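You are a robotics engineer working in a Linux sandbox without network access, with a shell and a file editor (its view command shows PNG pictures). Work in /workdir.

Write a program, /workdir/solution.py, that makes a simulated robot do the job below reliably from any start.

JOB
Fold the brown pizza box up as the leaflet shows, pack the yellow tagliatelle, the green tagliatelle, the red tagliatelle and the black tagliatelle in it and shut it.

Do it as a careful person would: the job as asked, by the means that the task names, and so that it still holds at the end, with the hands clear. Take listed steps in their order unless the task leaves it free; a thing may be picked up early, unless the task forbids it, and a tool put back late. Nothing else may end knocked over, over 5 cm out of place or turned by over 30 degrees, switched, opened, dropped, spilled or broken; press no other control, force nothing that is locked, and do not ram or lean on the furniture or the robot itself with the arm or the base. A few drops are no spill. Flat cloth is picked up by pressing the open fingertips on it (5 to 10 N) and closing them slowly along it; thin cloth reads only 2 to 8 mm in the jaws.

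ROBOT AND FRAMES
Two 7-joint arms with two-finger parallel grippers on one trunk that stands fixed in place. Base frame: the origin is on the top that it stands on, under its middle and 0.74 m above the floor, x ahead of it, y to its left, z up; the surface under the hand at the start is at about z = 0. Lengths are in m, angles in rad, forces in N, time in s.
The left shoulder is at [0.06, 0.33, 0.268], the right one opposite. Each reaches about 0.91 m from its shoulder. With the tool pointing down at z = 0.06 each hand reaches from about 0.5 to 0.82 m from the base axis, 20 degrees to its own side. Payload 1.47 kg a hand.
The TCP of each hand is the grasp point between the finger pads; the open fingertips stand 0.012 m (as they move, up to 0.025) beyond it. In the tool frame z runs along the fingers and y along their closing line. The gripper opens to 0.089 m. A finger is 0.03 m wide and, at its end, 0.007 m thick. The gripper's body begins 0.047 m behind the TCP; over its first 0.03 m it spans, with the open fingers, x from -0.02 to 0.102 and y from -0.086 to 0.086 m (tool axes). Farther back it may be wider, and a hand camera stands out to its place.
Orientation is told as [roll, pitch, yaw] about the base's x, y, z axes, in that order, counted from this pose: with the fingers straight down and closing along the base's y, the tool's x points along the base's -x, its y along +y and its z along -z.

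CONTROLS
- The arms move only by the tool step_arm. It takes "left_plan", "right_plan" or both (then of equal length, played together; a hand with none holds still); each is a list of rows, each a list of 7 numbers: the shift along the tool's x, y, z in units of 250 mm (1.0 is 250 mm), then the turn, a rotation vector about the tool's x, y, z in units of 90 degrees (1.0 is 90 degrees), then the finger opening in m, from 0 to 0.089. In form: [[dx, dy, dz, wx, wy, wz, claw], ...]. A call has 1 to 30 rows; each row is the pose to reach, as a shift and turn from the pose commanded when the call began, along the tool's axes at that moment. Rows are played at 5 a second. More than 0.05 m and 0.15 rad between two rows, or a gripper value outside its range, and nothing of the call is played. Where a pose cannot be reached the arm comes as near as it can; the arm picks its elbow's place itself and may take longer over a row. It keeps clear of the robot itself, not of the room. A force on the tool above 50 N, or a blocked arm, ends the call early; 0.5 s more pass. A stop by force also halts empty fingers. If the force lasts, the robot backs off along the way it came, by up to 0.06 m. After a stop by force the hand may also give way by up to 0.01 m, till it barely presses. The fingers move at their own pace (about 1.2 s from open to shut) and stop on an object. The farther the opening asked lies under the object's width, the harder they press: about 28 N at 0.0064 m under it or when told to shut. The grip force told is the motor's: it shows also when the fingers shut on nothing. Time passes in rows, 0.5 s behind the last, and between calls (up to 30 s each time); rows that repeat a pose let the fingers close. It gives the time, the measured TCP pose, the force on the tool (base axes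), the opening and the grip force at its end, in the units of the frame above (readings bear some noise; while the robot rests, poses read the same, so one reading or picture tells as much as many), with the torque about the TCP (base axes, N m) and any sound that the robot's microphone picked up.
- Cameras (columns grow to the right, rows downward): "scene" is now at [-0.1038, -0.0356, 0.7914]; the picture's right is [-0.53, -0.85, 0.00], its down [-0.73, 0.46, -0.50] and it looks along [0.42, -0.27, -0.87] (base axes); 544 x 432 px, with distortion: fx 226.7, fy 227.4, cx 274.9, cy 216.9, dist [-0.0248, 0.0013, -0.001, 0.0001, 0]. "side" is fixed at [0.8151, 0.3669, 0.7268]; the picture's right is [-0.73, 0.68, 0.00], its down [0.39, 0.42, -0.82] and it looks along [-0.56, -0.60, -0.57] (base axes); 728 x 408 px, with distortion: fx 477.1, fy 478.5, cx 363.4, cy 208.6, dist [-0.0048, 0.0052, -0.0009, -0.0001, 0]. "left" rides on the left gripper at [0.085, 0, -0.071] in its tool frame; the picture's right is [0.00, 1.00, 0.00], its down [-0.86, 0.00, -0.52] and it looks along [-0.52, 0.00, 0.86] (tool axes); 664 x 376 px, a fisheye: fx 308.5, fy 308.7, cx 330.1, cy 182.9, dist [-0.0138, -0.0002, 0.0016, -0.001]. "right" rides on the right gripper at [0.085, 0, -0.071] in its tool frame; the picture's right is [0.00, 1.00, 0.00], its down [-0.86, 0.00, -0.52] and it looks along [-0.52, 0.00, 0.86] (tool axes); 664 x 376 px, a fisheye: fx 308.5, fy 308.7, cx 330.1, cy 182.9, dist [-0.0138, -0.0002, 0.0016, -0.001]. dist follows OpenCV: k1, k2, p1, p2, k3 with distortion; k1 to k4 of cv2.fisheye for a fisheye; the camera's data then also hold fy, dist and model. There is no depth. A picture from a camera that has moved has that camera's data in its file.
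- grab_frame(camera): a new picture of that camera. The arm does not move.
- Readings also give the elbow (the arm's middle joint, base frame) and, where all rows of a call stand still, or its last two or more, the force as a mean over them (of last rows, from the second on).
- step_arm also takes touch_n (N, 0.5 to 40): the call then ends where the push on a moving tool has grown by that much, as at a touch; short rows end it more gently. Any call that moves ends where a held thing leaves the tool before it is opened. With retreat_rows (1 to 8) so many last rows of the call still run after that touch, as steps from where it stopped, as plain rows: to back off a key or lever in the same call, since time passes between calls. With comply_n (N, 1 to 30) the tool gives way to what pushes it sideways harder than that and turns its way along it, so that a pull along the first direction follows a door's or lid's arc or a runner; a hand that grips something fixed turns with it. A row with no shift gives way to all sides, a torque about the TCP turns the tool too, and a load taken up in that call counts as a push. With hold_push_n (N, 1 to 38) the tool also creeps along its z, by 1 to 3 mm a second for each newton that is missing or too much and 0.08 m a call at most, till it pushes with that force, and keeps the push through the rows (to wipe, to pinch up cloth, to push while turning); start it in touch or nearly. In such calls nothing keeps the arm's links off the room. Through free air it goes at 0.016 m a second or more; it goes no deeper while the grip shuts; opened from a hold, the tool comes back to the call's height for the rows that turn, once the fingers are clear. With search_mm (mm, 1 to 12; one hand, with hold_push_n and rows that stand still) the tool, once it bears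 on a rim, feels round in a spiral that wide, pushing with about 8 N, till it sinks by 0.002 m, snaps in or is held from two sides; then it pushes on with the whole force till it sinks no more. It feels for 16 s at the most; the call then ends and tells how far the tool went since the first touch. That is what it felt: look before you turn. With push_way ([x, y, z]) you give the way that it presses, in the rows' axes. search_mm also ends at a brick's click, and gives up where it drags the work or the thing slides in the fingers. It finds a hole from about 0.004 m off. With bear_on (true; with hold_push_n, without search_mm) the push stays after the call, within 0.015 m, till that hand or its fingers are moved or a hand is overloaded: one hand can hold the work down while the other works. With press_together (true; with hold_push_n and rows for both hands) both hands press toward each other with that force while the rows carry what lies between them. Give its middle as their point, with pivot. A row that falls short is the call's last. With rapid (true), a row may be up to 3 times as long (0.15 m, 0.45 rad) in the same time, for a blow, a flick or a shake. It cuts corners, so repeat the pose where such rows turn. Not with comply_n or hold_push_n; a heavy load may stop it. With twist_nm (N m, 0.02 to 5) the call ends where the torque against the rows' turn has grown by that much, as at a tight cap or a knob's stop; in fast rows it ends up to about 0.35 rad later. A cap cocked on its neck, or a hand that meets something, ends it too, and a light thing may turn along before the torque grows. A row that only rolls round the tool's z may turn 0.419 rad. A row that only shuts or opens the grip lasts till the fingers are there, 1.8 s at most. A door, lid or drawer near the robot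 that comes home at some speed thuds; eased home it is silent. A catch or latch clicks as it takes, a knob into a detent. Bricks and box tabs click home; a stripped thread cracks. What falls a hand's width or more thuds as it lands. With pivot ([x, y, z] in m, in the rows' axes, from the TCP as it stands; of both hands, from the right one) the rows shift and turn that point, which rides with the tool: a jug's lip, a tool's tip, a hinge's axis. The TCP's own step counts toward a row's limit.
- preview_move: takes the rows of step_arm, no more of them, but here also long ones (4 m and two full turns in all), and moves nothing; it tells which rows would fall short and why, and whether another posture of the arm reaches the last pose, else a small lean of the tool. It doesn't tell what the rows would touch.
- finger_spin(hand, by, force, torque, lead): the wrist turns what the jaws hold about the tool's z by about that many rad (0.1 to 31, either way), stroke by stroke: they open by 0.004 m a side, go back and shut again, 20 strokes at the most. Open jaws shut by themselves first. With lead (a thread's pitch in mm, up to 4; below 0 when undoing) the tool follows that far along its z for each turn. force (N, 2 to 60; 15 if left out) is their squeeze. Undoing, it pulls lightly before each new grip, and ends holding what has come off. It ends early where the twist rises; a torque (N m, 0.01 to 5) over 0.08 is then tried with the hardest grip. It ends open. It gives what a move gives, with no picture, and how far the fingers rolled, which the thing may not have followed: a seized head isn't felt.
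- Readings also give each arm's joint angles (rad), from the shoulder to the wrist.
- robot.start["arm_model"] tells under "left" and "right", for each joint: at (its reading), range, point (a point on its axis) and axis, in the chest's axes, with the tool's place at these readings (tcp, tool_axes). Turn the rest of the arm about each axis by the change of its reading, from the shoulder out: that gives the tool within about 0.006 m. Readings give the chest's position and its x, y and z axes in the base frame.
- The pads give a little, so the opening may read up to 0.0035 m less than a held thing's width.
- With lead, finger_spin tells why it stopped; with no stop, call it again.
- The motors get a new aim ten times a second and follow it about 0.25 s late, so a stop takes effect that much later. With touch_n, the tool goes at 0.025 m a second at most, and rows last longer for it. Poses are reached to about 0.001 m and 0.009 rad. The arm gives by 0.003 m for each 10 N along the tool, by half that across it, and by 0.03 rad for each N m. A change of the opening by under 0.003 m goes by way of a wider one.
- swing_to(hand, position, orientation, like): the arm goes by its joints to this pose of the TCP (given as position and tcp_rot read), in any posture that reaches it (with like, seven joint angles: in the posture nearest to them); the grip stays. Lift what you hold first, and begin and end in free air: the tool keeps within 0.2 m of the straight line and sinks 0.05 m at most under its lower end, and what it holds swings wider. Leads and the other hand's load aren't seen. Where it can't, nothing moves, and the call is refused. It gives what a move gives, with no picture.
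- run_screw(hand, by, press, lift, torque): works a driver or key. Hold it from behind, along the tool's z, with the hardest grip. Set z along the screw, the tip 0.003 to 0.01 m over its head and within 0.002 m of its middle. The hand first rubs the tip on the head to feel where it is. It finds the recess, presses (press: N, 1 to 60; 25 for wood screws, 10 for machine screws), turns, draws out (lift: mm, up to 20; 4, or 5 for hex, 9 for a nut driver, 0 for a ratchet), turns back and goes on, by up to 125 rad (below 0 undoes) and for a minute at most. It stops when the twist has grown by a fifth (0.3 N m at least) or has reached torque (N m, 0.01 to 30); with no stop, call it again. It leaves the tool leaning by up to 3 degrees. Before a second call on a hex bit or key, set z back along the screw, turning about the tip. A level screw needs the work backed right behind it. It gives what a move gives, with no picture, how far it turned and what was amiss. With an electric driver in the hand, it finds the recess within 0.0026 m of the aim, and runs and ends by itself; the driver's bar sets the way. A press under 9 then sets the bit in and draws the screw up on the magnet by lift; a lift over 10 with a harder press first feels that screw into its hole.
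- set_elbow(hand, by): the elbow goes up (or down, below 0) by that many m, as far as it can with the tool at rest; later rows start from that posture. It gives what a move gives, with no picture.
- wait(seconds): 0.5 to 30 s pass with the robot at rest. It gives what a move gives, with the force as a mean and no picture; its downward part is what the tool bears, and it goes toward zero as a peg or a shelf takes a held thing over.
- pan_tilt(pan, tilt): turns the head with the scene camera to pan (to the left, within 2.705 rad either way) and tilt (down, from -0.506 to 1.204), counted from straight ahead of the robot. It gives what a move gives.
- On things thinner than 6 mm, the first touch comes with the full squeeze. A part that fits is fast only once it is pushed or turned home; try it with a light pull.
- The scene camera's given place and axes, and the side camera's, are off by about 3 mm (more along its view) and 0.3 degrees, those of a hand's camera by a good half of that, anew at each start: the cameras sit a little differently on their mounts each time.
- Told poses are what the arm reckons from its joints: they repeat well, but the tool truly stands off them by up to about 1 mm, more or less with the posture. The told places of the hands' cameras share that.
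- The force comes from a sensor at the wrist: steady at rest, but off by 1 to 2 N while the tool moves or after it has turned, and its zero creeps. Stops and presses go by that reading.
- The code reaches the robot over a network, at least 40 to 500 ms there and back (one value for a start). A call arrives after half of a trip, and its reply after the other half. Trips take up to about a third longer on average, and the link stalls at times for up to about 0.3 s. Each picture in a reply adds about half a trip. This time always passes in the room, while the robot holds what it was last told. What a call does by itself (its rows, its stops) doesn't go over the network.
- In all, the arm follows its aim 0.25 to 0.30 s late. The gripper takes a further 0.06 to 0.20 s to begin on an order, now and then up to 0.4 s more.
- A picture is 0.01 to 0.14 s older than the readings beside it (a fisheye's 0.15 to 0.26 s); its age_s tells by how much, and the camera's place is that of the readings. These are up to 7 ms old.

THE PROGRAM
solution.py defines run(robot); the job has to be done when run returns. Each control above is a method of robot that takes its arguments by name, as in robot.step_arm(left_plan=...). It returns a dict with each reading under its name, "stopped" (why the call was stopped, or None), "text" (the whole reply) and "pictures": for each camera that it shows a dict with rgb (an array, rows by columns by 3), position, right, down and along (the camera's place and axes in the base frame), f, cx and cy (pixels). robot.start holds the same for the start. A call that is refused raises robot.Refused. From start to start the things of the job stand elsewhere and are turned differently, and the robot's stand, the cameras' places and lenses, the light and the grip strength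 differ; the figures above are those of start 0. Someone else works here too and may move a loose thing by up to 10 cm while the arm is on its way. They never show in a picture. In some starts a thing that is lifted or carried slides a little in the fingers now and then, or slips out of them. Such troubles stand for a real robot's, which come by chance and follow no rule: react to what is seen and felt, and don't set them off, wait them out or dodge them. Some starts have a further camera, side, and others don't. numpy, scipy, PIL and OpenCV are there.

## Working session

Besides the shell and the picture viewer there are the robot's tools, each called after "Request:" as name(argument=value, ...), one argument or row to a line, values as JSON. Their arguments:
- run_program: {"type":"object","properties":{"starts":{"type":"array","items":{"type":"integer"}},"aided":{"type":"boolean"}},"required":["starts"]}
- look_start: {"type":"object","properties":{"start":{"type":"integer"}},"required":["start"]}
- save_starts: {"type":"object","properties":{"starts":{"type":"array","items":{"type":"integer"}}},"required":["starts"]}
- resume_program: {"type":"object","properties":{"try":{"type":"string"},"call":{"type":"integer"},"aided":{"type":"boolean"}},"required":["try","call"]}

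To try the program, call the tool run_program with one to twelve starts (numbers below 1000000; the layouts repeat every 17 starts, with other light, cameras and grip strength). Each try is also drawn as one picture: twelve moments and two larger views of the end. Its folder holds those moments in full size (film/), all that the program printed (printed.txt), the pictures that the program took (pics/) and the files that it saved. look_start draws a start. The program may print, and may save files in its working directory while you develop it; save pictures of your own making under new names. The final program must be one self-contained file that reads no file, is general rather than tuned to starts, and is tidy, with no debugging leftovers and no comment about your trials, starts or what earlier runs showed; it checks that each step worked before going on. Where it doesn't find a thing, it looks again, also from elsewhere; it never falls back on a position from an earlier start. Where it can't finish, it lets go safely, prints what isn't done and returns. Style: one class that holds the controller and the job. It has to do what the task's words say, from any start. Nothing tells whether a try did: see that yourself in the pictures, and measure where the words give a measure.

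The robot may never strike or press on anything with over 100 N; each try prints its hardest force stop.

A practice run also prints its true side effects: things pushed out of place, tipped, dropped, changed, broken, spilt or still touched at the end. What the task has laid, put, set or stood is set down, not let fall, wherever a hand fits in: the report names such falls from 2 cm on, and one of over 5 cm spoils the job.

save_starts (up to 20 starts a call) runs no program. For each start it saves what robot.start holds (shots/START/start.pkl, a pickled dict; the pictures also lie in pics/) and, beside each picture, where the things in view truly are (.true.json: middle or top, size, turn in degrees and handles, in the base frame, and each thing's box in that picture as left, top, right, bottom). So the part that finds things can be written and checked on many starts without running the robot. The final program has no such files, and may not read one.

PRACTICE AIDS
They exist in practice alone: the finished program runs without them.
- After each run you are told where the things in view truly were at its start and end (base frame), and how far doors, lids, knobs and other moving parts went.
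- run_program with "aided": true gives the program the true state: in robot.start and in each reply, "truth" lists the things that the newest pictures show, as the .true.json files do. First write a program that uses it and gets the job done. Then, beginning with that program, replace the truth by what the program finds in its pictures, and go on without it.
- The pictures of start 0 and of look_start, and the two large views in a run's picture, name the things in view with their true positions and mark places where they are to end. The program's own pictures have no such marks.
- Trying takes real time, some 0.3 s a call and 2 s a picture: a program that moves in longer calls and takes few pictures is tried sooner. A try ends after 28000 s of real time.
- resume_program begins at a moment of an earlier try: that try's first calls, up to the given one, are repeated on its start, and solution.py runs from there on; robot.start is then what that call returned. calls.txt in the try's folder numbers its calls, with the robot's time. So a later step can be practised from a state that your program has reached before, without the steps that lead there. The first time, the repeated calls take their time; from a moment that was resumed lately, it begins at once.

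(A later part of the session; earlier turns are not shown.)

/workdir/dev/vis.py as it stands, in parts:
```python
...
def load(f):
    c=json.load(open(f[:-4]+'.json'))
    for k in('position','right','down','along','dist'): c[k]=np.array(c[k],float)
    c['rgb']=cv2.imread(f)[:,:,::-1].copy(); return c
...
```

```bash
cd /workdir; cat src/e_act.py
```

```text
    # ---- holding the box down ----

    def hold_strokes(self, points, away_from, folds, height=CARD, leans=(0.0, 0.3), sides=(0.0,)):
        """Ways to press the shut fingertips on one of the points."""
        touches = []
        for point in points:
            point = np.array([*point, height])
            away = unit((point - away_from) * [1, 1, 0])
            for lean, side, yaw in itertools.product(leans, sides, np.arange(6) * np.pi / 3):
                rot = turn(np.cross(Z, away), lean) @ turn(away, side) @ upright(turn(Z, yaw) @ away)
                touches.append(tip_pose(point + Z * (np.abs(rot[2, :2]) @ [0.013, 0.006]), rot, 0.0))
        balls = hand_balls(*(np.array(column) for column in zip(*touches)))
        clear = box_gap(HOME, folds, balls[:, 2:], HAND_RADII[2:]) > 0.003
        return [[raised(touch, 0.085), touch] for touch, good in zip(touches, clear) if good]

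    def press(self, hand, hold, push):
        """Presses on the box with the given push (box frame)."""
        touch, wanted = placed(self.place, hold[1]), -turn(Z, self.place[2]) @ push
        self.move(hand, [raised(touch, 0.008)])
        self.move(hand, [raised(touch, push[2] / 7000)], step=0.007)
        for _ in range(5):
            error = self.force(hand) - wanted
            if np.linalg.norm(error) < max(0.13 * np.linalg.norm(wanted), 3):
                break
            self.shift(hand, np.clip(error / 3000, -0.005, 0.005))
        self.trace("press", hand, self.force(hand))
        if self.force(hand)[2] < wanted[2] / 2:
            raise Hitch("the holding hand found nothing to press on")

    def ease(self, hand):
        """Takes back the push of a holding hand, without rubbing it over the card."""
        rest = self.pose(hand)
        self.move(hand, [raised((rest[0], *self.aim[hand][1:]), -0.002)])

    def let_go(self, hand):
        self.ease(hand)
        self.move(hand, [raised(self.aim[hand], 0.006), raised(self.aim[hand], 0.088)])

    # ---- the steps' tasks ----

    def task(self, name, folds):
        """The choices for one step, on a box that is folded as given."""
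        kind = {"inner wall": self.roll_task, "back wall": self.lift_task, "lid": self.shut_task}
        strokes, holds, push, *more = kind.get(name, self.ear_task if "ear" in name else self.flap_task)(name, folds)
        passed = {"back wall": 90} if name in ("back wall", "lid") else RESTS[name]
        stages = [{**folds, **{key: share * angle for key, angle in passed.items()}} for share in (0.3, 0.6, 1)]
        sweep = np.vstack([subdivided(outline, 0.05) for stage in stages for outline in outlines(HOME, stage).values()])
        sweep = sweep[sweep[:, 2] > 0.02]
        return Task(strokes, holds, push, sweep[np.unique((sweep / 0.035).round(), axis=0, return_index=True)[1]], *more)

    def do_step(self, name, task, plans):
        """Brings the hands over the box, presses it down with one and does the step with the other."""
        for plan in plans[:4]:
            if self.arrange(plan.goals, {plan.hand: task.strokes[plan.stroke][0][2], OTHER[plan.hand]: 0.0}):
                break
        else:
            raise Hitch("the arms found no way to the box")
        self.log("STEP", name, round(plan.cost, 2), plan.hand, plan.stroke, task.holds[plan.hold][1][0])
        if self.stayed(name):
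            self.press(OTHER[plan.hand], task.holds[plan.hold], task.push)
            kind = {"inner wall": self.roll_front, "back wall": self.raise_lid, "lid": self.shut_lid}
            kind.get(name, self.fold_ear if "ear" in name else self.fold_flap)(name, plan.hand, plan.stroke, task)
            self.folds.update(RESTS[name])

    def play(self, hand, poses, **options):
        """Plays poses that are given in the box frame."""
        self.move(hand, [placed(self.place, pose) for pose in poses], **options)

    # ---- sides, wings and the lid's flap ----

    def edge_stroke(self, crease, out, face, path):
        """A hand's poses for a path (outward from a crease, up) of the lower edge of one of its faces."""
        kind, sign, tilt = face
        if kind == "pad":
            rot, gap, offset = turn(np.cross(out, Z), -0.04) @ upright(sign * out), WIDE, [0, sign * WIDE / 2, 0]
        else:
            rot, gap = turn(np.cross(out, Z), 0.015) @ upright(sign * np.cross(Z, out)), 0.0
            offset = [sign * 0.015, 0, 0]
        rot, corner = turn(out, tilt) @ rot, (0.015 if kind == "pad" else 0.007) * abs(np.sin(tilt))
        return [tip_pose(crease + u * out + (z + corner) * Z - rot @ offset, rot, gap) for u, z in path]

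    def push_path(self, name):
        """A flap's length, and the path of a finger's edge that pushes it over once it is a little raised."""
        _, crease, out, outline = PANELS[name]
        length = ((outline - crease) @ out).max()
        path = [(length * np.cos(t) + CARD / 2 * np.sin(t), max(0.003, length * np.sin(t) - 0.017 + 0.004 * t))
                for t in np.radians(np.linspace(25, 80, 5))]
        grip = length - 0.012
        for t in np.radians(np.linspace(92, BENDS[name.split()[-1]][0], 5)):
            path.append((grip * np.cos(t) + CARD / 2 * np.sin(t), CARD / 2 + grip * np.sin(t) - CARD / 2 * np.cos(t)))
        return length, path

    def flap_options(self, name):
        """Where along a flap, and with which face, a hand may push it."""
        _, crease, out, _ = PANELS[name]
        offsets = (-0.03, 0, 0.03) if "wing" in name else (-0.05, -0.025, 0, 0.025, 0.05)
        return [(crease * [1, 1, 0] + offset * np.cross(Z, out), out, face) for offset in offsets
                for face in itertools.product(("pad", "rim"), (1, -1), FLAP_TILTS)]

    def flap_task(self, name, folds):
        _, crease, out, _ = PANELS[name]
        (length, path), options, along = self.push_path(name), self.flap_options(name), np.cross(Z, out)
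        sketch = [(length + 0.008, 0.09), (length + 0.008, 0), path[2], path[5], path[7], path[-1], (path[-1][0], 0.09)]
        if name == "lid flap":
            depths = (0.16,)
        else:
            side, part = name.split(" ", 1)
            depths = (0.14, 0.2) if folds[f"{OTHER[side]} {part}"] < 10 else (0.11, 0.14)
        holds = self.hold_strokes([(crease - depth * out + offset * along)[:2] for depth in depths
                                   for offset in (-0.06, -0.03, 0, 0.03, 0.06)], crease, folds, sides=(0, -0.3, 0.3))
        tips = np.array([p + rot[:, 2] * fingertip(0) for _, (p, rot, _) in holds])
        slant = np.array([abs(rot[:, 2] @ along) for _, (_, rot, _) in holds])
        handicap = [(((tips - point) @ along) / 0.06) ** 2 + slant + 2.5 * abs(face[2]) for point, _, face in options]
        return [self.edge_stroke(*option, sketch) for option in options], holds, 7 * out - HOLD_FORCE * Z, np.array(handicap)

    def pry(self, hand, option, length, preload=17):
        """Pushes hard against a flat flap's edge and carries it up by friction; tells how far off the edge was."""
        def follow_edge(points, **options):
            self.play(hand, self.edge_stroke(*option, points), **options)

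        way = turn(Z, self.place[2]) @ option[1]
        follow_edge([(length + 0.008, 0.01)])
        follow_edge([(length + 0.008, -0.0012)], step=0.006)
        floor = (self.pose(hand)[0] - self.edge_stroke(*option, [(length, 0)])[0][0])[2]
        low, reach = floor - 0.0008, length - 0.004
        self.trace("floor", round(floor, 4), self.force(hand))
        follow_edge([(length + 0.001, low), (reach, low)], step=0.006)
        for _ in range(4):
            short = preload - self.force(hand) @ way
            if short < 5:
                break
            reach -= min(0.005, short / 2800)
            follow_edge([(reach, low)])
        give = (self.pose(hand)[0] - self.aim[hand][0]) @ way
        shift = reach + give - length
        radius = length - give - max(0, preload - self.force(hand) @ way) / 2800
        self.log("pry floor %.1f shift %.1f give %.1f force %.0f" % (floor * 1000, shift * 1000, give * 1000, self.force(hand) @ way))
        follow_edge([(shift + radius * np.cos(t), floor + CARD / 2 * (1 - np.cos(t)) + radius * np.sin(t))
                     for t in np.radians([3, 8, 15, 24, 34, 45, 55])])
        return shift

    def fold_flap(self, name, hand, which, _):
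        (length, path), (crease, out, face) = self.push_path(name), self.flap_options(name)[which]
        approach = [(length + 0.008, 0.012), (length + 0.004, 0.004)]
        if self.folds[name] < 18:
            crease = crease + out * self.pry(hand, (crease, out, face), length)
            approach = [(length + 0.006) * np.array([np.cos(t), np.sin(t)]) for t in np.radians([55, 40, 25])] + approach
        self.play(hand, self.edge_stroke(crease, out, face, approach))
        self.play(hand, self.edge_stroke(crease, out, face, path))
        self.wait(DWELL)
        self.peek("bent", hand)
        self.play(hand, self.edge_stroke(crease, out, face, [(path[-1][0] + 0.012, 0.06), (path[-1][0] + 0.02, 0.09)]))
        self.let_go(OTHER[hand])

    # ---- ears ----

    def ear_stroke(self, name, folds, yaw):
        """A shut hand's sweep that turns an ear inward about its upright crease."""
        side, crease, out, _ = PANELS[name]
        rot, shift = panel_frames(HOME, folds)[side]
        up, inward = rot @ PANELS[side][2], rot @ Z
        foot = rot @ (PANELS[side][1] + crease * Y) + shift + 0.016 * up
        tool = turn(up, yaw) @ np.column_stack([np.cross(out, -up), out, -up])
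        poses = []
        for t, clear in [(np.radians(-20), 0.008)] + [(t, 0) for t in np.radians(np.linspace(0, BENDS["ear"][0], 9))]:
            along, normal = out * np.cos(t) + inward * np.sin(t), inward * np.cos(t) - out * np.sin(t)
            corner = tool[:, :2] @ (np.tanh(6 * normal @ tool[:, :2]) * [0.015, 0.011])
            poses.append(tip_pose(foot + 0.038 * along - (CARD / 2 + clear) * normal - corner, tool, 0.0))
        last = poses[-1][0] - 0.012 * normal
        return [(poses[0][0] + 0.07 * up, tool, 0.0), *poses, (last + 0.012 * up, tool, 0.0), (last + 0.07 * up, tool, 0.0)]

    def nudge_stroke(self, name, tool):
        """A shut hand's push that sets the side wall upright next to one of its ears."""
        side, crease, _, _ = PANELS[name]
        out = PANELS[side][2]
        rot = upright(unit(tool[:, 1] * [1, 1, 0]))
        corner = np.abs(out @ rot[:, :2]) @ [0.015, 0.007]
        wall = PANELS[side][1] * X + 0.6 * crease * Y + (corner + CARD / 2) * out
        return [tip_pose(wall + u * out + z * Z, rot, 0.0)
                for u, z in [(0.024, 0.08), (0.024, 0.038), (-0.001, 0.038), (0.012, 0.042), (0.012, 0.09)]]

    def ear_task(self, name, folds):
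        side, crease, _, _ = PANELS[name]
        strokes = [self.ear_stroke(name, folds, yaw) for yaw in np.arange(8) * np.pi / 4]
        if any(folds[ear] > 45 for ear, panel in PANELS.items() if panel[0] == side and ear != name):
            strokes = [stroke + self.nudge_stroke(name, stroke[0][1]) for stroke in strokes]
        points = [(x, y) for x in (-0.055, 0, 0.055) for y in (-0.06, 0, 0.06) if np.hypot(x - crease[0], y - crease[1]) > 0.15]
        return strokes, self.hold_strokes(points, crease, folds, leans=(0, 0.35)), -15 * Z

    def fold_ear(self, name, hand, which, _):
        stroke = self.ear_task(name, self.folds)[0][which]
        self.play(hand, stroke[1:11], step=0.025)
        self.peek("bent", hand)
        self.play(hand, stroke[11:], step=0.025)
        self.let_go(OTHER[hand])

    # ---- the front wall ----

    def roll_stroke(self, sign, tilt, path):
        """A hand's poses for a path of its inner fingertip: outward from the front crease, up, lean, opening (mm)."""
        poses = []
        for u, z, lean, gap in path:
            rot = turn(X, np.radians(lean)) @ upright(sign * Y) @ turn(Y, tilt)
            corner = 0.015 * np.sign(tilt) * rot[:, 0] * [0, 1, 1]
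            poses.append(tip_pose(corner + [0, -0.0965 - u / 1000, z / 1000], rot, gap / 1000, sign))
        return poses

    def straddle(self, front, top, inner, low):
        """Where the fingertips stand that hold the front's three creases at these angles (see roll_stroke)."""
        ways = [np.array([np.cos(t), np.sin(t)]) for t in np.radians(np.cumsum([front, top, inner]))]
        normals = [np.array([way[1], -way[0]]) for way in ways]
        outer = [0, 1.5] + low * ways[0] + 1.5 * normals[0]
        tip = [0, 1.5] + 53.6 * ways[0] + 6.6 * ways[1] + 35 * ways[2] + 1.5 * normals[2]
        lean = max(np.arctan2(tip[1] - outer[1], outer[0] - tip[0]), 0)
        gap = (outer - tip) @ normals[0] / (normals[0] @ [np.cos(lean), -np.sin(lean)])
        return (*tip, np.degrees(lean), gap)

    def roll_paths(self, sign, tilt):
        """The poses that curl the front over, straddle it, tuck the inner wall in and lean the palm on the wall's top."""
        curl = [(122, 25, 0, 0), (118, 4, 0, 0), (106, 16, 0, 0), (98, 42, 0, 0), (80, 63, 0, 0), (54, 79, 0, 0),
                (26, 83, 0, 0), (4, 78, 0, 0), (-12, 70, 0, 0)]
        catch = [(-14, 69, 4, 28), (-16, 68, 12, 52), (-19, 66, 26, 54), self.straddle(80, 13, 82, 44)]
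        tuck = [self.straddle(*state) for state in [
            (90, 12, 78, 44), (90, 15, 90, 38), (90, 35, 90, 26), (90, 55, 90, 20), (90, 75, 90, 20)]]
        tuck += [(-8, 22, 0, 9), (-3.3, 22, 0, 0)]
        rot = upright(sign * Y)
        lean = [tip_pose([0, -0.0932, z] + rot[:, 0] * x, rot @ turn(Y, max(tilt, np.radians(angle))), 0.012)
                for x, z, angle in [(0.01, 0.028, 20), (0.03, 0.03, 45), (0.03, 0.022, 45)]]
        return [self.roll_stroke(sign, tilt, path) for path in (curl, catch, tuck)] + [lean]

    def roll_task(self, name, folds):
        strokes = []
        for sign, tilt in ROLL_GRIPS:
            curl, catch, tuck, lean = self.roll_paths(sign, tilt)
            start = self.edge_stroke(FRONT_EDGE, -Y, ("pad", -sign, 0), [(FRONT_FLAP + 0.008, z) for z in (0.09, 0)])
            strokes.append([*start, curl[5], catch[2], tuck[-1], lean[0], lean[-1], raised(lean[-1], 0.08)])
        holds = self.hold_strokes([(x, 0.072) for x in (-0.02, 0, 0.02)], FRONT_EDGE, folds, sides=(0, -0.3, 0.3))
        handicap = np.add.outer([2 * abs(tilt) for _, tilt in ROLL_GRIPS], [abs(touch[1][0, 2]) for _, touch in holds])
        return strokes, holds, -7 * Y - HOLD_FORCE * Z, handicap

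    def roll_front(self, name, hand, which, _):
        sign, tilt = ROLL_GRIPS[which]
        option, (curl, catch, tuck, lean) = (FRONT_EDGE, -Y, ("pad", -sign, 0)), self.roll_paths(sign, tilt)
        self.pry(hand, option, FRONT_FLAP)
        around = [(FRONT_FLAP + 0.008) * np.array([np.cos(t), np.sin(t)]) for t in np.radians([55, 40])]
        self.play(hand, self.edge_stroke(*option, around + [(FRONT_FLAP + 0.02, 0.04)]))
        self.play(hand, self.roll_stroke(sign, tilt, [(70, 65, 0, 89), (100, 65, 0, 0), (122, 65, 0, 0)]))
        for path in (curl, catch, tuck + tuck[-1:] * 2):
            self.play(hand, path, step=0.015, turn_step=0.1)
            self.peek("roll", hand)
        self.ease(OTHER[hand])
        self.play(hand, lean, step=0.008, turn_step=0.1)
        self.heard = ""
        self.grip(hand, 0.0)
        self.grip(hand, 0.007)
        self.log("pinch", self.now[hand + "_opening"], self.force(hand))
        for _ in range(10):
            if "click" in self.heard or self.force(hand)[2] > 40:
                break
            self.shift(hand, -0.003 * Z)
        self.peek("click" if "click" in self.heard else "NO CLICK", hand)
        self.shift(hand, 0.01 * Z, step=0.005)
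        self.grip(hand, 0.03)
        self.shift(hand, 0.085 * Z)
        self.let_go(OTHER[hand])
        if "click" not in self.heard:
            raise Hitch("the front wall's tabs did not click home")

    # ---- the lid ----

    def lid_turned(self, pose, angle, share):
        """A pose that pinches a part of the lid, once lid and back wall have risen by the angle."""
        p, rot, gap = pose
        crease, pinch = PANELS["back wall"][1], p + rot[:, 2] * 0.012
        rot = turn(X, angle * share) @ rot
        return crease + turn(X, angle) @ (pinch - crease) - rot[:, 2] * 0.012, rot, gap

    def lift_task(self, name, folds):
        frames, strokes = panel_frames(HOME, {**folds, "back wall": 0}), []
        grips = [(side + " lid wing", offset, share) for side in HANDS for offset in (-0.02, 0.02) for share in (0.4, 0.6)]
        for part, offset, share in [("lid flap", 0.0, 1.0)] + grips:
            (rot, shift), (_, crease, out, _) = frames[part], PANELS[part]
            up, inward = rot @ out, rot @ Z
            for sign in (1, -1):
                tool = np.column_stack([np.cross(sign * inward, -up), sign * inward, -up])
                shut = tip_pose(rot @ (crease + 0.018 * out + offset * Y) + shift, tool, 0.0)
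                arc = [self.lid_turned(shut, t, share) for t in np.radians(np.linspace(folds["back wall"], 89, 13))]
                (p0, r0, _), (p1, r1, _) = arc[0], arc[-1]
                strokes.append([(p0 - 0.07 * r0[:, 2], r0, 0.04), (p0, r0, 0.04), *arc, (p1 - 0.05 * r1[:, 2], r1, 0.04)])
        points = [(x, -0.0935) for x in (-0.06, 0, 0.06)]
        return strokes, self.hold_strokes(points, 0.05 * Y, folds, WALL_HEIGHT, (0.0, 0.3, 0.6), (0, -0.35, 0.35)), -15 * Z

    def raise_lid(self, name, hand, which, _):
        stroke = self.lift_task(name, self.folds)[0][which]
        self.play(hand, stroke[1:2])
        self.grip(hand, 0.0)
        if self.now[hand + "_opening"] < 0.0008:
            raise Hitch("the fingers missed the lid")
        self.play(hand, stroke[3:-1], step=0.025)
        self.wait(DWELL)
        self.peek("lifted", "scene")
        self.grip(hand, 0.04)
        self.play(hand, stroke[-1:])
        self.let_go(OTHER[hand])

    def lid_point(self, rise, along):
        """The point on the lid's outside, so far from its hinge, when it stands by rise (degrees) over the box."""
        return PANELS["back wall"][1] + 0.0532 * Z + turn(X, np.radians(180 - rise)) @ [0, along, -CARD / 2]

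    def sweep_stroke(self, yaw, side):
        """A shut hand's sweep that takes the leaning lid from behind and brings it over the box."""
        def touching(point, normal, lean):
            rot = turn(X, -lean) @ turn(Y, side) @ upright(turn(Z, yaw) @ X)
            return tip_pose(point + rot[:, :2] @ (np.tanh(6 * normal @ rot[:, :2]) * [0.015, 0.007]), rot, 0.0)

        stroke = []
        for t in np.radians([20, 20, 32, 45, 60, 75, 88]):
            corner, slant = PANELS["back wall"][1] + turn(X, t) @ [0, 0.2365, -CARD / 2], max(0.6 * (0.9 - t), 0)
            stroke.append(touching(corner + turn(X, -slant) @ [0, 0.012 * (not stroke), -0.022], Y, slant))
        for rise, along in zip(np.linspace(78, 35, 5), np.linspace(0.155, 0.08, 5)):
            stroke.append(touching(self.lid_point(rise, along), turn(X, np.radians(90 - rise)) @ Y, 0.25 * (78 - rise) / 43))
        return [raised(stroke[0], 0.13), *stroke]

    def tuck_stroke(self, sign, tilt):
        """An open hand's poses, one fingertip on the lid, while the other one tucks the flap in."""
        stroke = []
        for rise, along, lean, gap in [(35, 0.166, 9, WIDE), (26, 0.166, 12, WIDE), (17, 0.167, 14, WIDE),
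                                       (17, 0.167, 14, 0.052), (17, 0.15, 14, 0.052), (17, 0.13, 14, 0.052),
                                       (13, 0.131, 17, 0.052), (10.5, 0.134, 19, 0.052), (10, 0.145, 10, 0.07),
                                       (8, 0.16, 5, WIDE), (-1.5, 0.16, 5, WIDE)]:
            rot = turn(X, np.radians(lean)) @ upright(sign * Y) @ turn(Y, tilt)
            stroke.append(tip_pose(self.lid_point(rise, along) + 0.015 * np.sign(tilt) * rot[:, 0], rot, gap, sign))
        return [raised(stroke[0], 0.04), *stroke]

    def stop_stroke(self, sign, lean):
        """An open hand's poses that stand its fingers behind the back wall."""
        rot = turn(X, -lean) @ upright(sign * X)
        stop = tip_pose([0, 0.0985 + 0.015 * np.cos(lean), 0.032], rot, 0.07)
        back = (stop[0] + 0.025 * Y, rot, 0.07)
        return [raised(back, 0.07), back, stop]

    def shut_task(self, name, folds):
        strokes = [self.sweep_stroke(yaw, side) for yaw in np.arange(8) * np.pi / 4 for side in (-0.5, -0.25, 0, 0.25, 0.5)]
        holds = self.hold_strokes([(0, -0.0935)], 0.05 * Y, {**folds, "back wall": 90, "lid": 55}, WALL_HEIGHT,
                                  (0.15, 0.35, 0.55), (-0.35, 0, 0.35))
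        stops = [self.stop_stroke(sign, lean) for sign in (1, -1) for lean in (0.2, 0.45, 0.7)]
        tucks = [self.tuck_stroke(sign, tilt) for sign in (1, -1) for tilt in np.linspace(-0.5, 0.5, 5)]
        return strokes, holds, -12 * Z, 0.0, (stops, tucks)

    def take_turn(self, hand, strokes, shared):
        """Brings a hand to the start of one of the strokes while the other one stays for its first few poses."""
        other = OTHER[hand]
        ways = self.postures(hand, [[placed(self.place, pose) for pose in stroke] for stroke in strokes], 30)
        if ways:
            still = self.balls(other, self.joints(other), self.aim[other][2])
            gaps = self.pair_gaps(hand, [way.balls[:shared * len(still)] for way in ways], [still])[:, 0]
            costs = np.where(gaps > 0, [way.cost for way in ways] + crowding(gaps), np.inf)
            for k in np.argsort(costs)[:5]:
                stroke = strokes[ways[k].stroke]
                if costs[k] < np.inf and self.arrange({hand: ways[k].posture, other: self.joints(other)}, {hand: stroke[0][2]}):
                    self.log("turn", hand, round(costs[k], 2), ways[k].stroke, round(gaps[k], 3))
                    return stroke
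        raise Hitch(f"the {hand} hand found no way past the other one")

    def shut_lid(self, name, rear, which, task):
        front, (stops, tucks) = OTHER[rear], task.sequels
        self.play(rear, task.strokes[which][1:], step=0.02)
        self.folds.update({"back wall": 90, "lid": 55})
        self.peek("swept", rear)
        self.ease(front)
        self.shift(front, 0.006 * Z)
        self.shift(front, -0.05 * self.aim[front][1][:, 2])
        tuck = self.take_turn(front, tucks, 2)
        self.play(front, tuck[1:3], step=0.02)
        self.shift(rear, turn(Z, self.place[2]) @ [0, 0.08, 0.02])
        self.play(front, tuck[3:4], step=0.02)
        self.folds["lid"] = 73
        stop = self.take_turn(rear, stops, 3)
        self.play(rear, stop[1:], step=0.02)
        self.peek("stop", rear)
        self.play(front, tuck[4:7], step=0.008)
        self.peek("tucked", front)
        self.play(front, tuck[7:], step=0.008)
        self.peek("home", front)
        self.shift(front, 0.08 * Z)
        self.play(rear, stop[1::-1])

    # ---- the nests ----

    def nest_grasps(self, foot, tilt, gap):
        """Ways down to a nest that stands at the foot point, for a hand that leans by tilt."""
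        strokes = []
        for yaw in np.arange(12) * np.pi / 6:
            rot = upright(turn(Z, yaw) @ X) @ turn(Y, tilt)
            p = tip_pose(foot + (0.005 + 0.015 * abs(np.sin(tilt))) * Z + rot[:, 2] * [1, 1, 0] * 0.004, rot, 0.055)[0]
            strokes.append([(p + 0.1 * Z, rot, gap), (p, rot, gap)])
        return strokes

    def put_choices(self, colour, tilt):
        """The strokes that set a nest down on its spot in the box, and the handicap of each."""
        spot = placed(self.place, (np.array([*NEST_SPOTS[colour], CARD]), TOOL_DOWN, 0))[0]
        strokes = self.nest_grasps(spot, tilt, NEST_GRIP)
        balls = np.array([hand_balls(*down[:2], 0.066) for _, down in strokes])
        room = np.minimum(box_gap(self.place, self.folds, balls[:, 2:], HAND_RADII[2:]), self.nest_gap(colour, balls) + 0.012)
        return strokes, 80 * np.maximum(0.008 - room, 0)

    def nest_gap(self, colour, balls):
        """The gap from each hand's balls to the other nests."""
        others = np.array([foot + 0.014 * Z for other, foot in self.nests.items() if other != colour])
        return (np.linalg.norm(balls[:, :, None] - others, axis=-1) - HAND_RADII[:, None]).min((1, 2)) - 0.028

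    def pick(self, colour):
        """Takes a nest up; gives the hand that holds it and that hand's tilt."""
        plans = []
        for hand, tilt in itertools.product(HANDS, (0, -0.3, 0.3, -0.55, 0.55)):
            strokes = self.nest_grasps(self.nests[colour], tilt, 0.078)
            room = self.nest_gap(colour, np.array([hand_balls(*down) for _, down in strokes]))
            picks = self.solo_plans(strokes, (hand,), 80 * np.maximum(0.008 - room, 0))[:2]
            puts, handicap = self.put_choices(colour, tilt)
            for put in self.postures(hand, puts, 1, handicap) if picks else ():
                plans += [(plan.cost + put.cost + 0.5 * abs(tilt), tilt, plan) for plan in picks]
        for cost, tilt, plan in sorted(plans, key=lambda entry: entry[0])[:5]:
            if self.arrange(plan.goals, {plan.hand: 0.078}):
                break
        else:
            raise Hitch("no hand gets at it")
        self.log("pick", colour, round(cost, 2), plan.hand, tilt)
        hand, planned = plan.hand, self.nests[colour]
        self.look_at_nest(colour, hand)
        if np.linalg.norm(self.nests[colour] - planned) > 0.025:
            raise Hitch("it is not where it was")
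        over, down = self.nest_grasps(self.nests[colour], tilt, 0.078)[plan.stroke]
        self.move(hand, [over, raised(down, 0.04)], step=0.03)
        self.move(hand, [down], step=0.01, touch_n=8)
        self.grip(hand, NEST_GRIP)
        self.trace("grasp", self.now[hand + "_opening"], self.now[hand + "_grasp_force"], self.force(hand))
        self.shift(hand, 0.1 * Z, step=0.025)
        return hand, tilt

    def holds_nest(self, hand):
        return self.now[hand + "_grasp_force"] > 2 and self.now[hand + "_opening"] > NEST_GRIP + 0.001

    def put(self, colour, hand, tilt):
        for _ in range(3):
            strokes, handicap = self.put_choices(colour, tilt)
            plan = next((plan for plan in self.solo_plans(strokes, (hand,), handicap)[:4]
                         if self.holds_nest(hand) and self.arrange(plan.goals, {})), None)
            if not self.holds_nest(hand):
                raise Hitch("it slipped out of the fingers")
            if plan is not None and self.stayed("put"):
                break
        else:
            raise Hitch("the arm found no way to the box")
        over, down = self.put_choices(colour, tilt)[0][plan.stroke]
        self.move(hand, [over, raised(down, 0.03)], step=0.03)
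        self.try_move(hand, [raised(down, -0.002)], step=0.01, touch_n=4)
        self.log("put", round(plan.cost, 2), "over %.1f" % (1000 * (self.pose(hand)[0] - down[0])[2]), self.force(hand), self.now[hand + "_opening"])
        self.grip(hand, 0.064)
        self.shift(hand, 0.1 * Z)
        self.nests[colour] = placed(self.place, (np.array([*NEST_SPOTS[colour], CARD]), TOOL_DOWN, 0))[0]
```

```bash
cd /workdir; ls runs | tail -8; ls runs/044* | head -30; cat /tmp/o3 /tmp/o4 | head -60
```

```text
040_start2
041_start2
042_start2
043_start11
044_start10
044_start15
044_start2
044_start6
runs/044_start10:
calls.txt
film
film.png
pics
printed.txt
solution.py

runs/044_start15:
calls.txt
film
film.png
pics
printed.txt
solution.py

runs/044_start2:
calls.txt
film
film.png
pics
printed.txt
solution.py

runs/044_start6:
calls.txt
film
film.png
pics
printed.txt
right side {} 971 263 127 [1.7 h3.2 (0.00 -0.15 16)] [1.6 h3.6 (-0.08 -0.13 166)] [1.7 h3.5 (-0.06 -0.11 166)] [2.6 h1.8 (0.06 -0.09 36)] [1.6 h3.8 (-0.10 -0.15 -174)] [1.7 h3.8 (-0.08 -0.15 166)] [1.8 h3.5 (-0.08 -0.15 156)]
left side {} 971 275 139 [1.6 h2.2 (-0.10 -0.15 6)] [2.0 h2.1 (-0.04 -0.11 26)] [2.0 h2.1 (-0.06 -0.11 6)] [1.8 h2.4 (-0.06 -0.13 6)] [2.2 h1.8 (-0.04 -0.09 16)] [2.0 h2.2 (-0.04 -0.11 16)] [1.8 h2.9 (-0.08 -0.17 6)]
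left side {'right side': 87} 673 116 116 [2.9 h1.7 (-0.10 -0.15 56)] [3.0 h1.6 (-0.10 -0.15 26)] [2.7 h2.2 (-0.08 -0.17 56)] [3.2 h1.5 (-0.10 -0.15 46)] [2.9 h2.0 (-0.08 -0.17 46)] [3.4 h1.2 (-0.08 -0.13 56)] [3.3 h1.5 (-0.08 -0.15 46)]
right side {'left side': 87} 657 166 138 [2.3 h3.4 (-0.08 -0.15 156)] [2.5 h3.1 (0.00 -0.15 16)] [2.6 h3.5 (0.00 -0.17 16)] [3.3 h2.1 (0.02 -0.07 26)] [2.6 h3.4 (-0.08 -0.13 156)] [2.4 h3.8 (0.02 -0.19 16)] [2.9 h3.0 (-0.04 -0.09 156)]
right front ear {} 412 148 132 [2.2 h1.0 (-0.10 -0.15 46)] [2.1 h1.4 (0.16 -0.17 66)] [1.9 h1.8 (-0.08 -0.17 56)] [2.3 h1.0 (-0.08 -0.15 46)] [2.1 h1.5 (0.16 -0.15 56)] [2.4 h1.0 (0.16 -0.17 76)] [2.1 h1.7 (0.18 -0.15 56)]
left front ear {} 412 106 92 [1.9 h1.3 (0.04 -0.15 106)] [2.3 h0.8 (-0.10 -0.15 -94)] [2.0 h1.4 (0.04 -0.15 116)] [2.3 h0.9 (-0.08 -0.17 -84)] [2.6 h0.6 (-0.08 -0.15 -94)] [2.7 h0.4 (-0.06 -0.15 -94)] [2.3 h1.5 (0.18 -0.15 66)]
right back ear {} 412 70 63 [2.1 h1.7 (-0.02 -0.17 106)] [2.0 h2.0 (-0.04 -0.17 106)] [2.3 h1.8 (-0.06 -0.17 96)] [2.3 h1.7 (-0.10 -0.15 86)] [2.3 h1.6 (-0.04 -0.17 96)] [2.1 h2.2 (-0.02 -0.15 96)] [2.5 h1.5 (-0.02 -0.17 96)]
left back ear {} 412 123 107 [1.6 h1.3 (-0.10 -0.15 56)] [1.8 h0.9 (-0.10 -0.15 36)] [2.0 h1.0 (-0.10 -0.15 46)] [2.3 h0.8 (-0.08 -0.13 56)] [1.9 h1.6 (-0.08 -0.17 46)] [2.1 h1.3 (-0.08 -0.15 56)] [2.2 h1.0 (-0.08 -0.15 46)]
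inner wall {} 384 101 91 [2.4 h1.4 (-0.10 -0.15 -104)] [2.5 h1.5 (0.18 -0.15 66)] [2.5 h1.7 (0.18 -0.15 56)] [2.8 h1.0 (0.16 -0.17 76)] [2.3 h2.5 (0.20 -0.15 56)] [2.4 h2.7 (0.24 -0.21 86)] [2.2 h3.1 (0.26 -0.21 86)]
right lid wing {} 786 322 138 [1.3 h0.4 (-0.08 -0.17 46)] [1.0 h1.1 (-0.10 -0.15 66)] [1.3 h0.6 (-0.06 -0.17 56)] [1.3 h0.8 (-0.06 -0.15 66)] [1.5 h0.6 (-0.08 -0.15 56)] [1.4 h0.8 (-0.08 -0.13 66)] [1.1 h1.5 (-0.10 -0.15 76)]
left lid wing {} 786 346 139 [1.1 h0.6 (-0.06 -0.17 56)] [1.3 h0.6 (-0.08 -0.15 56)] [1.1 h1.1 (-0.10 -0.15 66)] [1.4 h0.8 (-0.06 -0.15 66)] [1.2 h1.2 (-0.02 -0.15 86)] [1.1 h1.5 (-0.10 -0.15 76)] [1.8 h0.2 (-0.06 -0.19 36)]
lid flap {} 786 425 140 [1.2 h0.2 (-0.06 -0.19 36)] [1.2 h0.6 (-0.06 -0.17 56)] [1.3 h0.5 (0.14 -0.15 86)] [1.3 h0.8 (-0.06 -0.15 66)] [1.7 h0.1 (-0.06 -0.17 36)] [1.2 h1.1 (-0.10 -0.15 66)] [1.6 h0.6 (-0.08 -0.15 56)]
back wall {} 590 155 50 [0.9 h2.9 (0.38 -0.23 76)] [1.0 h2.9 (0.36 -0.23 76)] [1.1 h3.0 (0.40 -0.23 76)] [2.5 h1.5 (-0.10 -0.15 166)] [2.5 h1.5 (-0.04 -0.19 116)] [2.7 h1.6 (-0.06 -0.19 116)] [1.7 h3.9 (0.32 -0.21 76)]
lid {} 448 148 124 [2.0 h0.0 (-0.02 -0.15 -94)] [2.1 h0.0 (-0.02 -0.17 -84)] [2.1 h0.0 (-0.04 -0.17 -84)] [2.1 h0.0 (-0.04 -0.15 -94)] [2.2 h0.1 (-0.06 -0.17 -84)] [2.0 h0.5 (0.00 -0.15 -94)] [2.3 h0.1 (-0.08 -0.17 -84)]
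right side {} 897 233 125 [1.4 h3.4 (-0.08 -0.12 163)] [1.5 h3.8 (-0.08 -0.12 173)] [1.8 h3.3 (-0.06 -0.10 163)] [1.6 h3.8 (-0.10 -0.14 -177)] [1.9 h3.3 (-0.02 -0.14 13)] [1.7 h3.8 (-0.08 -0.16 163)] [1.9 h3.5 (0.02 -0.16 23)]
left side {} 897 245 138 [1.6 h2.2 (-0.10 -0.14 3)] [1.7 h2.2 (-0.08 -0.12 3)] [1.7 h2.5 (-0.08 -0.14 3)] [2.0 h2.0 (-0.10 -0.14 13)] [2.0 h2.0 (-0.06 -0.10 13)] [2.1 h1.9 (-0.10 -0.14 23)] [1.7 h2.7 (-0.06 -0.12 3)]
left side {'right side': 87} 655 130 130 [3.0 h1.5 (-0.10 -0.14 53)] [2.9 h1.8 (-0.08 -0.16 43)] [3.3 h1.2 (-0.10 -0.14 43)] [3.1 h2.0 (-0.08 -0.16 53)] [3.5 h1.4 (-0.08 -0.14 53)] [3.4 h1.7 (-0.10 -0.14 63)] [3.3 h1.9 (-0.06 -0.16 53)]
right side {'left side': 87} 627 149 137 [2.5 h3.3 (-0.02 -0.16 13)] [2.3 h3.7 (0.20 -0.26 123)] [2.8 h3.2 (-0.02 -0.14 13)] [2.6 h3.5 (-0.08 -0.14 153)] [2.7 h3.4 (-0.08 -0.12 153)] [2.7 h3.4 (-0.08 -0.16 153)] [3.0 h2.9 (-0.10 -0.14 -127)]
right front ear {} 416 161 131 [1.7 h1.6 (0.18 -0.14 63)] [2.0 h1.4 (0.18 -0.16 73)] [2.0 h1.5 (-0.08 -0.16 53)] [2.1 h1.5 (0.16 -0.14 63)] [2.1 h1.3 (0.16 -0.16 73)] [1.7 h2.5 (-0.10 -0.14 -127)] [2.4 h1.0 (0.14 -0.16 83)]
left front ear {} 416 114 99 [2.2 h0.9 (0.16 -0.16 83)] [2.3 h0.6 (-0.08 -0.16 -87)] [2.5 h0.5 (-0.08 -0.14 -97)] [2.1 h1.5 (0.02 -0.16 113)] [2.5 h0.7 (-0.10 -0.14 -97)] [2.1 h1.7 (-0.06 -0.16 -87)] [2.8 h0.6 (-0.06 -0.14 -97)]
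right back ear {} 416 50 47 [2.0 h1.6 (-0.02 -0.16 103)] [2.1 h1.7 (-0.06 -0.16 93)] [2.2 h1.5 (-0.04 -0.16 93)] [2.3 h1.4 (-0.02 -0.16 93)] [2.3 h1.5 (0.00 -0.16 103)] [2.1 h1.9 (-0.04 -0.16 103)] [2.5 h1.4 (-0.08 -0.14 83)]
left back ear {} 416 103 94 [1.7 h1.0 (-0.10 -0.14 53)] [2.2 h0.7 (-0.10 -0.14 43)] [1.8 h1.6 (0.18 -0.12 63)] [2.0 h1.3 (-0.08 -0.16 43)] [2.2 h1.0 (-0.08 -0.14 53)] [2.1 h1.5 (-0.08 -0.16 53)] [2.2 h1.3 (-0.10 -0.14 63)]
inner wall {} 380 102 87 [2.4 h1.3 (-0.10 -0.14 -107)] [2.4 h1.4 (0.18 -0.16 73)] [2.3 h1.6 (0.18 -0.14 63)] [2.5 h1.4 (-0.08 -0.16 -107)] [2.5 h1.6 (0.18 -0.12 63)] [2.8 h1.0 (-0.08 -0.14 -107)] [2.2 h2.3 (-0.10 -0.14 -117)]
right lid wing {} 786 293 127 [0.9 h1.3 (-0.08 -0.16 73)] [1.0 h1.0 (-0.08 -0.16 63)] [1.1 h0.8 (-0.06 -0.16 63)] [1.2 h1.0 (-0.10 -0.14 63)] [1.5 h0.4 (-0.06 -0.16 53)] [1.6 h0.3 (-0.04 -0.16 53)] [1.4 h0.6 (-0.08 -0.16 53)]
left lid wing {} 786 339 139 [1.2 h0.6 (-0.08 -0.16 53)] [1.1 h1.0 (-0.08 -0.16 63)] [1.2 h1.0 (-0.10 -0.14 63)] [1.6 h0.1 (-0.04 -0.18 43)] [1.5 h0.4 (-0.08 -0.14 53)] [1.2 h1.1 (-0.08 -0.14 73)] [1.5 h0.7 (-0.06 -0.14 63)]
lid flap {} 786 426 140 [1.4 h0.1 (-0.04 -0.18 43)] [1.1 h1.0 (-0.08 -0.16 63)] [1.2 h0.8 (-0.06 -0.16 63)] [1.3 h0.6 (-0.08 -0.16 53)] [1.6 h0.1 (-0.06 -0.16 43)] [1.5 h0.7 (0.14 -0.14 83)] [1.3 h1.0 (-0.10 -0.14 63)]
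back wall {} 582 153 33 [2.8 h1.3 (-0.02 -0.18 113)] [2.9 h1.5 (-0.06 -0.18 103)] [3.0 h1.4 (-0.04 -0.18 113)] [3.1 h1.5 (0.02 -0.02 -137)] [3.7 h0.3 (0.14 -0.14 103)] [3.2 h1.5 (-0.10 -0.14 163)] [3.7 h0.4 (-0.10 -0.14 53)]
lid {} 387 130 118 [2.0 h0.0 (-0.02 -0.16 -87)] [2.0 h0.0 (-0.04 -0.16 -87)] [2.1 h0.1 (-0.06 -0.16 -87)] [2.1 h0.1 (-0.08 -0.16 -87)] [2.1 h0.0 (0.00 -0.16 -87)] [2.1 h0.1 (-0.04 -0.18 -77)] [2.2 h0.1 (-0.06 -0.18 -77)]
```

```bash
cd /workdir; grep -n -i -A3 "refus" runs/044_start2/calls.txt | cut -c1-600 | head -30; grep -n -i "refus" runs/044_start15/calls.txt | cut -c1-700 | head; cat runs/044_start2/printed.txt | cut -c1-260 | head -40
```

```text
15 STEP right side 1.91 left 30 [-0.115  0.007  0.029]
27 pry floor -0.1 shift -0.5 give 10.1 force 13
57 slide 0.93 left 1 [  0.37    0.22  111.895] 9
85 STEP left side 1.21 right 9 [0.05  0.023 0.03 ]
97 pry floor 0.3 shift 0.5 give 7.8 force 12
120 STEP left back ear 0.38 right 1 [ 0.055 -0.06   0.027]
135 STEP right front ear 0.35 left 6 [-0.055  0.06   0.027]
156 STEP left front ear 0.75 left 6 [0.005 0.067 0.031]
174 REFUSED right 2 [ 1.393  0.503 -0.171  1.733 -0.335  0.923  2.243] [ 1.195  0.784  0.214  1.252 -0.196  1.168  1.05 ] [-0.433  0.183  0.693  2.178 -0.126  1.175 -0.457]
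174 REFUSED right 1 [ 1.393  0.503 -0.171  1.733 -0.335  0.923  2.243] [ 1.294  0.644  0.021  1.492 -0.265  1.045  1.646] [-0.433  0.183  0.693  2.178 -0.126  1.175 -0.457]
176 REFUSED right 0 [ 1.346  0.574 -0.079  1.609 -0.297  0.986  1.939] [ 1.294  0.644  0.021  1.492 -0.265  1.045  1.646] [-0.433  0.183  0.695  2.178 -0.126  1.175 -0.456]
176 REFUSED right 2 [ 1.346  0.574 -0.079  1.609 -0.297  0.986  1.939] [ 1.195  0.784  0.214  1.252 -0.196  1.168  1.05 ] [-0.433  0.183  0.695  2.178 -0.126  1.175 -0.456]
176 REFUSED right 1 [ 1.346  0.574 -0.079  1.609 -0.297  0.986  1.939] [ 1.27   0.679  0.067  1.43  -0.246  1.077  1.494] [-0.433  0.183  0.695  2.178 -0.126  1.175 -0.456]
176 REFUSED right 0 [ 1.346  0.574 -0.079  1.609 -0.297  0.986  1.939] [ 1.308  0.627 -0.006  1.52  -0.272  1.031  1.717] [-0.433  0.183  0.695  2.178 -0.126  1.175 -0.456]
176 REFUSED right 2 [ 1.346  0.574 -0.079  1.609 -0.297  0.986  1.939] [ 1.334  0.778  0.013  1.248 -0.043  1.16   2.55 ] [-0.433  0.183  0.695  2.178 -0.126  1.175 -0.456]
176 REFUSED right 1 [ 1.346  0.574 -0.079  1.609 -0.297  0.986  1.939] [ 1.34   0.676 -0.033  1.428 -0.17   1.073  2.244] [-0.433  0.183  0.695  2.178 -0.126  1.175 -0.456]
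176 REFUSED right 0 [ 1.346  0.574 -0.079  1.609 -0.297  0.986  1.939] [ 1.343  0.625 -0.056  1.519 -0.233  1.029  2.092] [-0.433  0.183  0.695  2.178 -0.126  1.175 -0.456]
176 REFUSED right 2 [ 1.346  0.574 -0.079  1.609 -0.297  0.986  1.939] [ 1.102  0.812  0.375  1.239 -0.322  1.19  -0.45 ] [-0.433  0.183  0.695  2.178 -0.126  1.175 -0.456]
176 REFUSED right 1 [ 1.346  0.574 -0.079  1.609 -0.297  0.986  1.939] [ 1.224  0.693  0.148  1.424 -0.309  1.088  0.744] [-0.433  0.183  0.695  2.178 -0.126  1.175 -0.456]
176 REFUSED right 0 [ 1.346  0.574 -0.079  1.609 -0.297  0.986  1.939] [ 1.285  0.634  0.035  1.517 -0.303  1.037  1.342] [-0.433  0.183  0.695  2.178 -0.126  1.175 -0.456]
176 HITCH the arms found no way to the box
182 REFUSED right 2 [ 1.347  0.543 -0.075  1.597 -0.293  1.03   1.929] [ 1.195  0.784  0.214  1.252 -0.196  1.168  1.05 ] [-0.426  0.185  0.689  2.176 -0.126  1.176 -0.454]
182 REFUSED right 1 [ 1.347  0.543 -0.075  1.597 -0.293  1.03   1.929] [ 1.271  0.664  0.069  1.424 -0.244  1.099  1.49 ] [-0.426  0.185  0.689  2.176 -0.126  1.176 -0.454]
182 REFUSED right 0 [ 1.347  0.543 -0.075  1.597 -0.293  1.03   1.929] [ 1.309  0.603 -0.003  1.511 -0.269  1.064  1.709] [-0.426  0.185  0.689  2.176 -0.126  1.176 -0.454]
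182 REFUSED right 2 [ 1.347  0.543 -0.075  1.597 -0.293  1.03   1.929] [ 1.195  0.784  0.214  1.252 -0.196  1.168  1.05 ] [-0.426  0.185  0.689  2.176 -0.126  1.176 -0.454]
182 REFUSED right 1 [ 1.347  0.543 -0.075  1.597 -0.293  1.03   1.929] [ 1.271  0.664  0.069  1.424 -0.244  1.099  1.49 ] [-0.426  0.185  0.689  2.176 -0.126  1.176 -0.454]
182 REFUSED right 0 [ 1.347  0.543 -0.075  1.597 -0.293  1.03   1.929] [ 1.309  0.603 -0.003  1.511 -0.269  1.064  1.709] [-0.426  0.185  0.689  2.176 -0.126  1.176 -0.454]
185 REFUSED right 2 [ 1.347  0.543 -0.075  1.597 -0.293  1.03   1.929] [ 1.334  0.778  0.013  1.248 -0.043  1.16   2.55 ] [-0.428  0.183  0.689  2.178 -0.124  1.175 -0.456]
185 REFUSED right 1 [ 1.347  0.543 -0.075  1.597 -0.293  1.03   1.929] [ 1.341  0.66  -0.031  1.422 -0.168  1.095  2.239] [-0.428  0.183  0.689  2.178 -0.124  1.175 -0.456]
185 REFUSED right 0 [ 1.347  0.543 -0.075  1.597 -0.293  1.03   1.929] [ 1.344  0.602 -0.053  1.51  -0.23   1.062  2.084] [-0.428  0.183  0.689  2.178 -0.124  1.175 -0.456]
186 REFUSED right 2 [ 1.347  0.543 -0.075  1.597 -0.293  1.03   1.929] [ 1.102  0.812  0.375  1.239 -0.322  1.19  -0.45 ] [-0.428  0.183  0.689  2.178 -0.124  1.175 -0.456]
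186 REFUSED right 1 [ 1.347  0.543 -0.075  1.597 -0.293  1.03   1.929] [ 1.225  0.678  0.15   1.418 -0.307  1.11   0.739] [-0.428  0.183  0.689  2.178 -0.124  1.175 -0.456]
186 REFUSED right 0 [ 1.347  0.543 -0.075  1.597 -0.293  1.03   1.929] [ 1.286  0.61   0.038  1.508 -0.3    1.07   1.334] [-0.428  0.183  0.689  2.178 -0.124  1.175 -0.456]
186 HITCH the arms found no way to the box
189 REFUSED right 2 [ 1.347  0.543 -0.075  1.597 -0.293  1.03   1.929] [ 1.195  0.784  0.214  1.252 -0.196  1.168  1.05 ] [-0.422  0.183  0.684  2.176 -0.124  1.176 -0.456]
189 REFUSED right 1 [ 1.347  0.543 -0.075  1.597 -0.293  1.03   1.929] [ 1.271  0.664  0.069  1.424 -0.244  1.099  1.49 ] [-0.422  0.183  0.684  2.176 -0.124  1.176 -0.456]
189 REFUSED right 0 [ 1.347  0.543 -0.075  1.597 -0.293  1.03   1.929] [ 1.309  0.603 -0.003  1.511 -0.269  1.064  1.709] [-0.422  0.183  0.684  2.176 -0.124  1.176 -0.456]
189 REFUSED right 2 [ 1.347  0.543 -0.075  1.597 -0.293  1.03   1.929] [ 1.195  0.784  0.214  1.252 -0.196  1.168  1.05 ] [-0.422  0.183  0.684  2.176 -0.124  1.176 -0.456]
189 REFUSED right 1 [ 1.347  0.543 -0.075  1.597 -0.293  1.03   1.929] [ 1.271  0.664  0.069  1.424 -0.244  1.099  1.49 ] [-0.422  0.183  0.684  2.176 -0.124  1.176 -0.456]
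189 REFUSED right 0 [ 1.347  0.543 -0.075  1.597 -0.293  1.03   1.929] [ 1.309  0.603 -0.003  1.511 -0.269  1.064  1.709] [-0.422  0.183  0.684  2.176 -0.124  1.176 -0.456]
```

```bash
cd /workdir; awk '$0 ~ /17[0-9]\./' runs/044_start2/calls.txt | cut -c1-300 | head -20; cat /tmp/base.py; cat > /tmp/q.py <<'E'
exec(open('/tmp/base.py').read())
E
python - <<'E'
import pickle,numpy as np
np.set_printoptions(precision=3,suppress=True)
ns={}; exec(open('/workdir/solution.py').read(),ns)
st=pickle.load(open('/workdir/shots/2/start.pkl','rb'))
a=ns['read_arm'](st,'right'); l=ns['read_arm'](st,'left')
for q in ([1.393,0.503,-0.171,1.733,-0.335,0.923,2.243],[1.346,0.574,-0.079,1.609,-0.297,0.986,1.939],[1.308,0.627,-0.006,1.52,-0.272,1.031,1.717],[1.195,0.784,0.214,1.252,-0.196,1.168,1.05],[1.344,0.602,-0.053,1.51,-0.23,1.062,2.084]):
    p,R,b,_=ns['forward'](a,np.array(q)); print(p,R[:,2],R[:,0], b[7],b[13])
p,R,b,_=ns['forward'](l,np.array([-0.433,0.183,0.693,2.178,-0.126,1.175,-0.457])); print(p,R[:,2],R[:,0],b[7],b[13])
E
```

```text
88 171.4 s step_arm
89 174.3 s swing_to
90 176.0 s swing_to
91 179.7 s step_arm
import sys; sys.path.insert(0,'/workdir/dev')
from fake import Fake
exec(compile(open('/workdir/solution.py').read(),'/workdir/solution.py','exec'),globals())
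def mk(n,upto=0):
    j=Aided(Fake(n,globals())); j.survey()
    for st in STAGES[:upto]:
        for name in st: j.folds.update(RESTS[name])
    return j
[0.306 0.201 0.116] [ 0.327 -0.095 -0.94 ] [ 0.65  -0.699  0.297] [ 0.139 -0.161  0.503] [0.183 0.153 0.34 ]
[0.285 0.23  0.112] [ 0.272 -0.087 -0.958] [ 0.843 -0.46   0.281] [ 0.148 -0.145  0.487] [0.175 0.181 0.343]
[0.268 0.25  0.109] [ 0.22  -0.08  -0.972] [ 0.938 -0.256  0.234] [ 0.154 -0.134  0.475] [0.17  0.198 0.345]
[0.218 0.299 0.11 ] [ 0.019 -0.049 -0.999] [ 0.928  0.373 -0.   ] [ 0.177 -0.108  0.433] [0.168 0.241 0.359]
[0.267 0.249 0.126] [ 0.215 -0.08  -0.973] [ 0.761 -0.611  0.218] [ 0.148 -0.138  0.481] [0.168 0.199 0.362]
[0.434 0.241 0.116] [-0.328  0.091 -0.94 ] [ 0.648 -0.703 -0.294] [0.149 0.3   0.554] [0.459 0.276 0.373]
```

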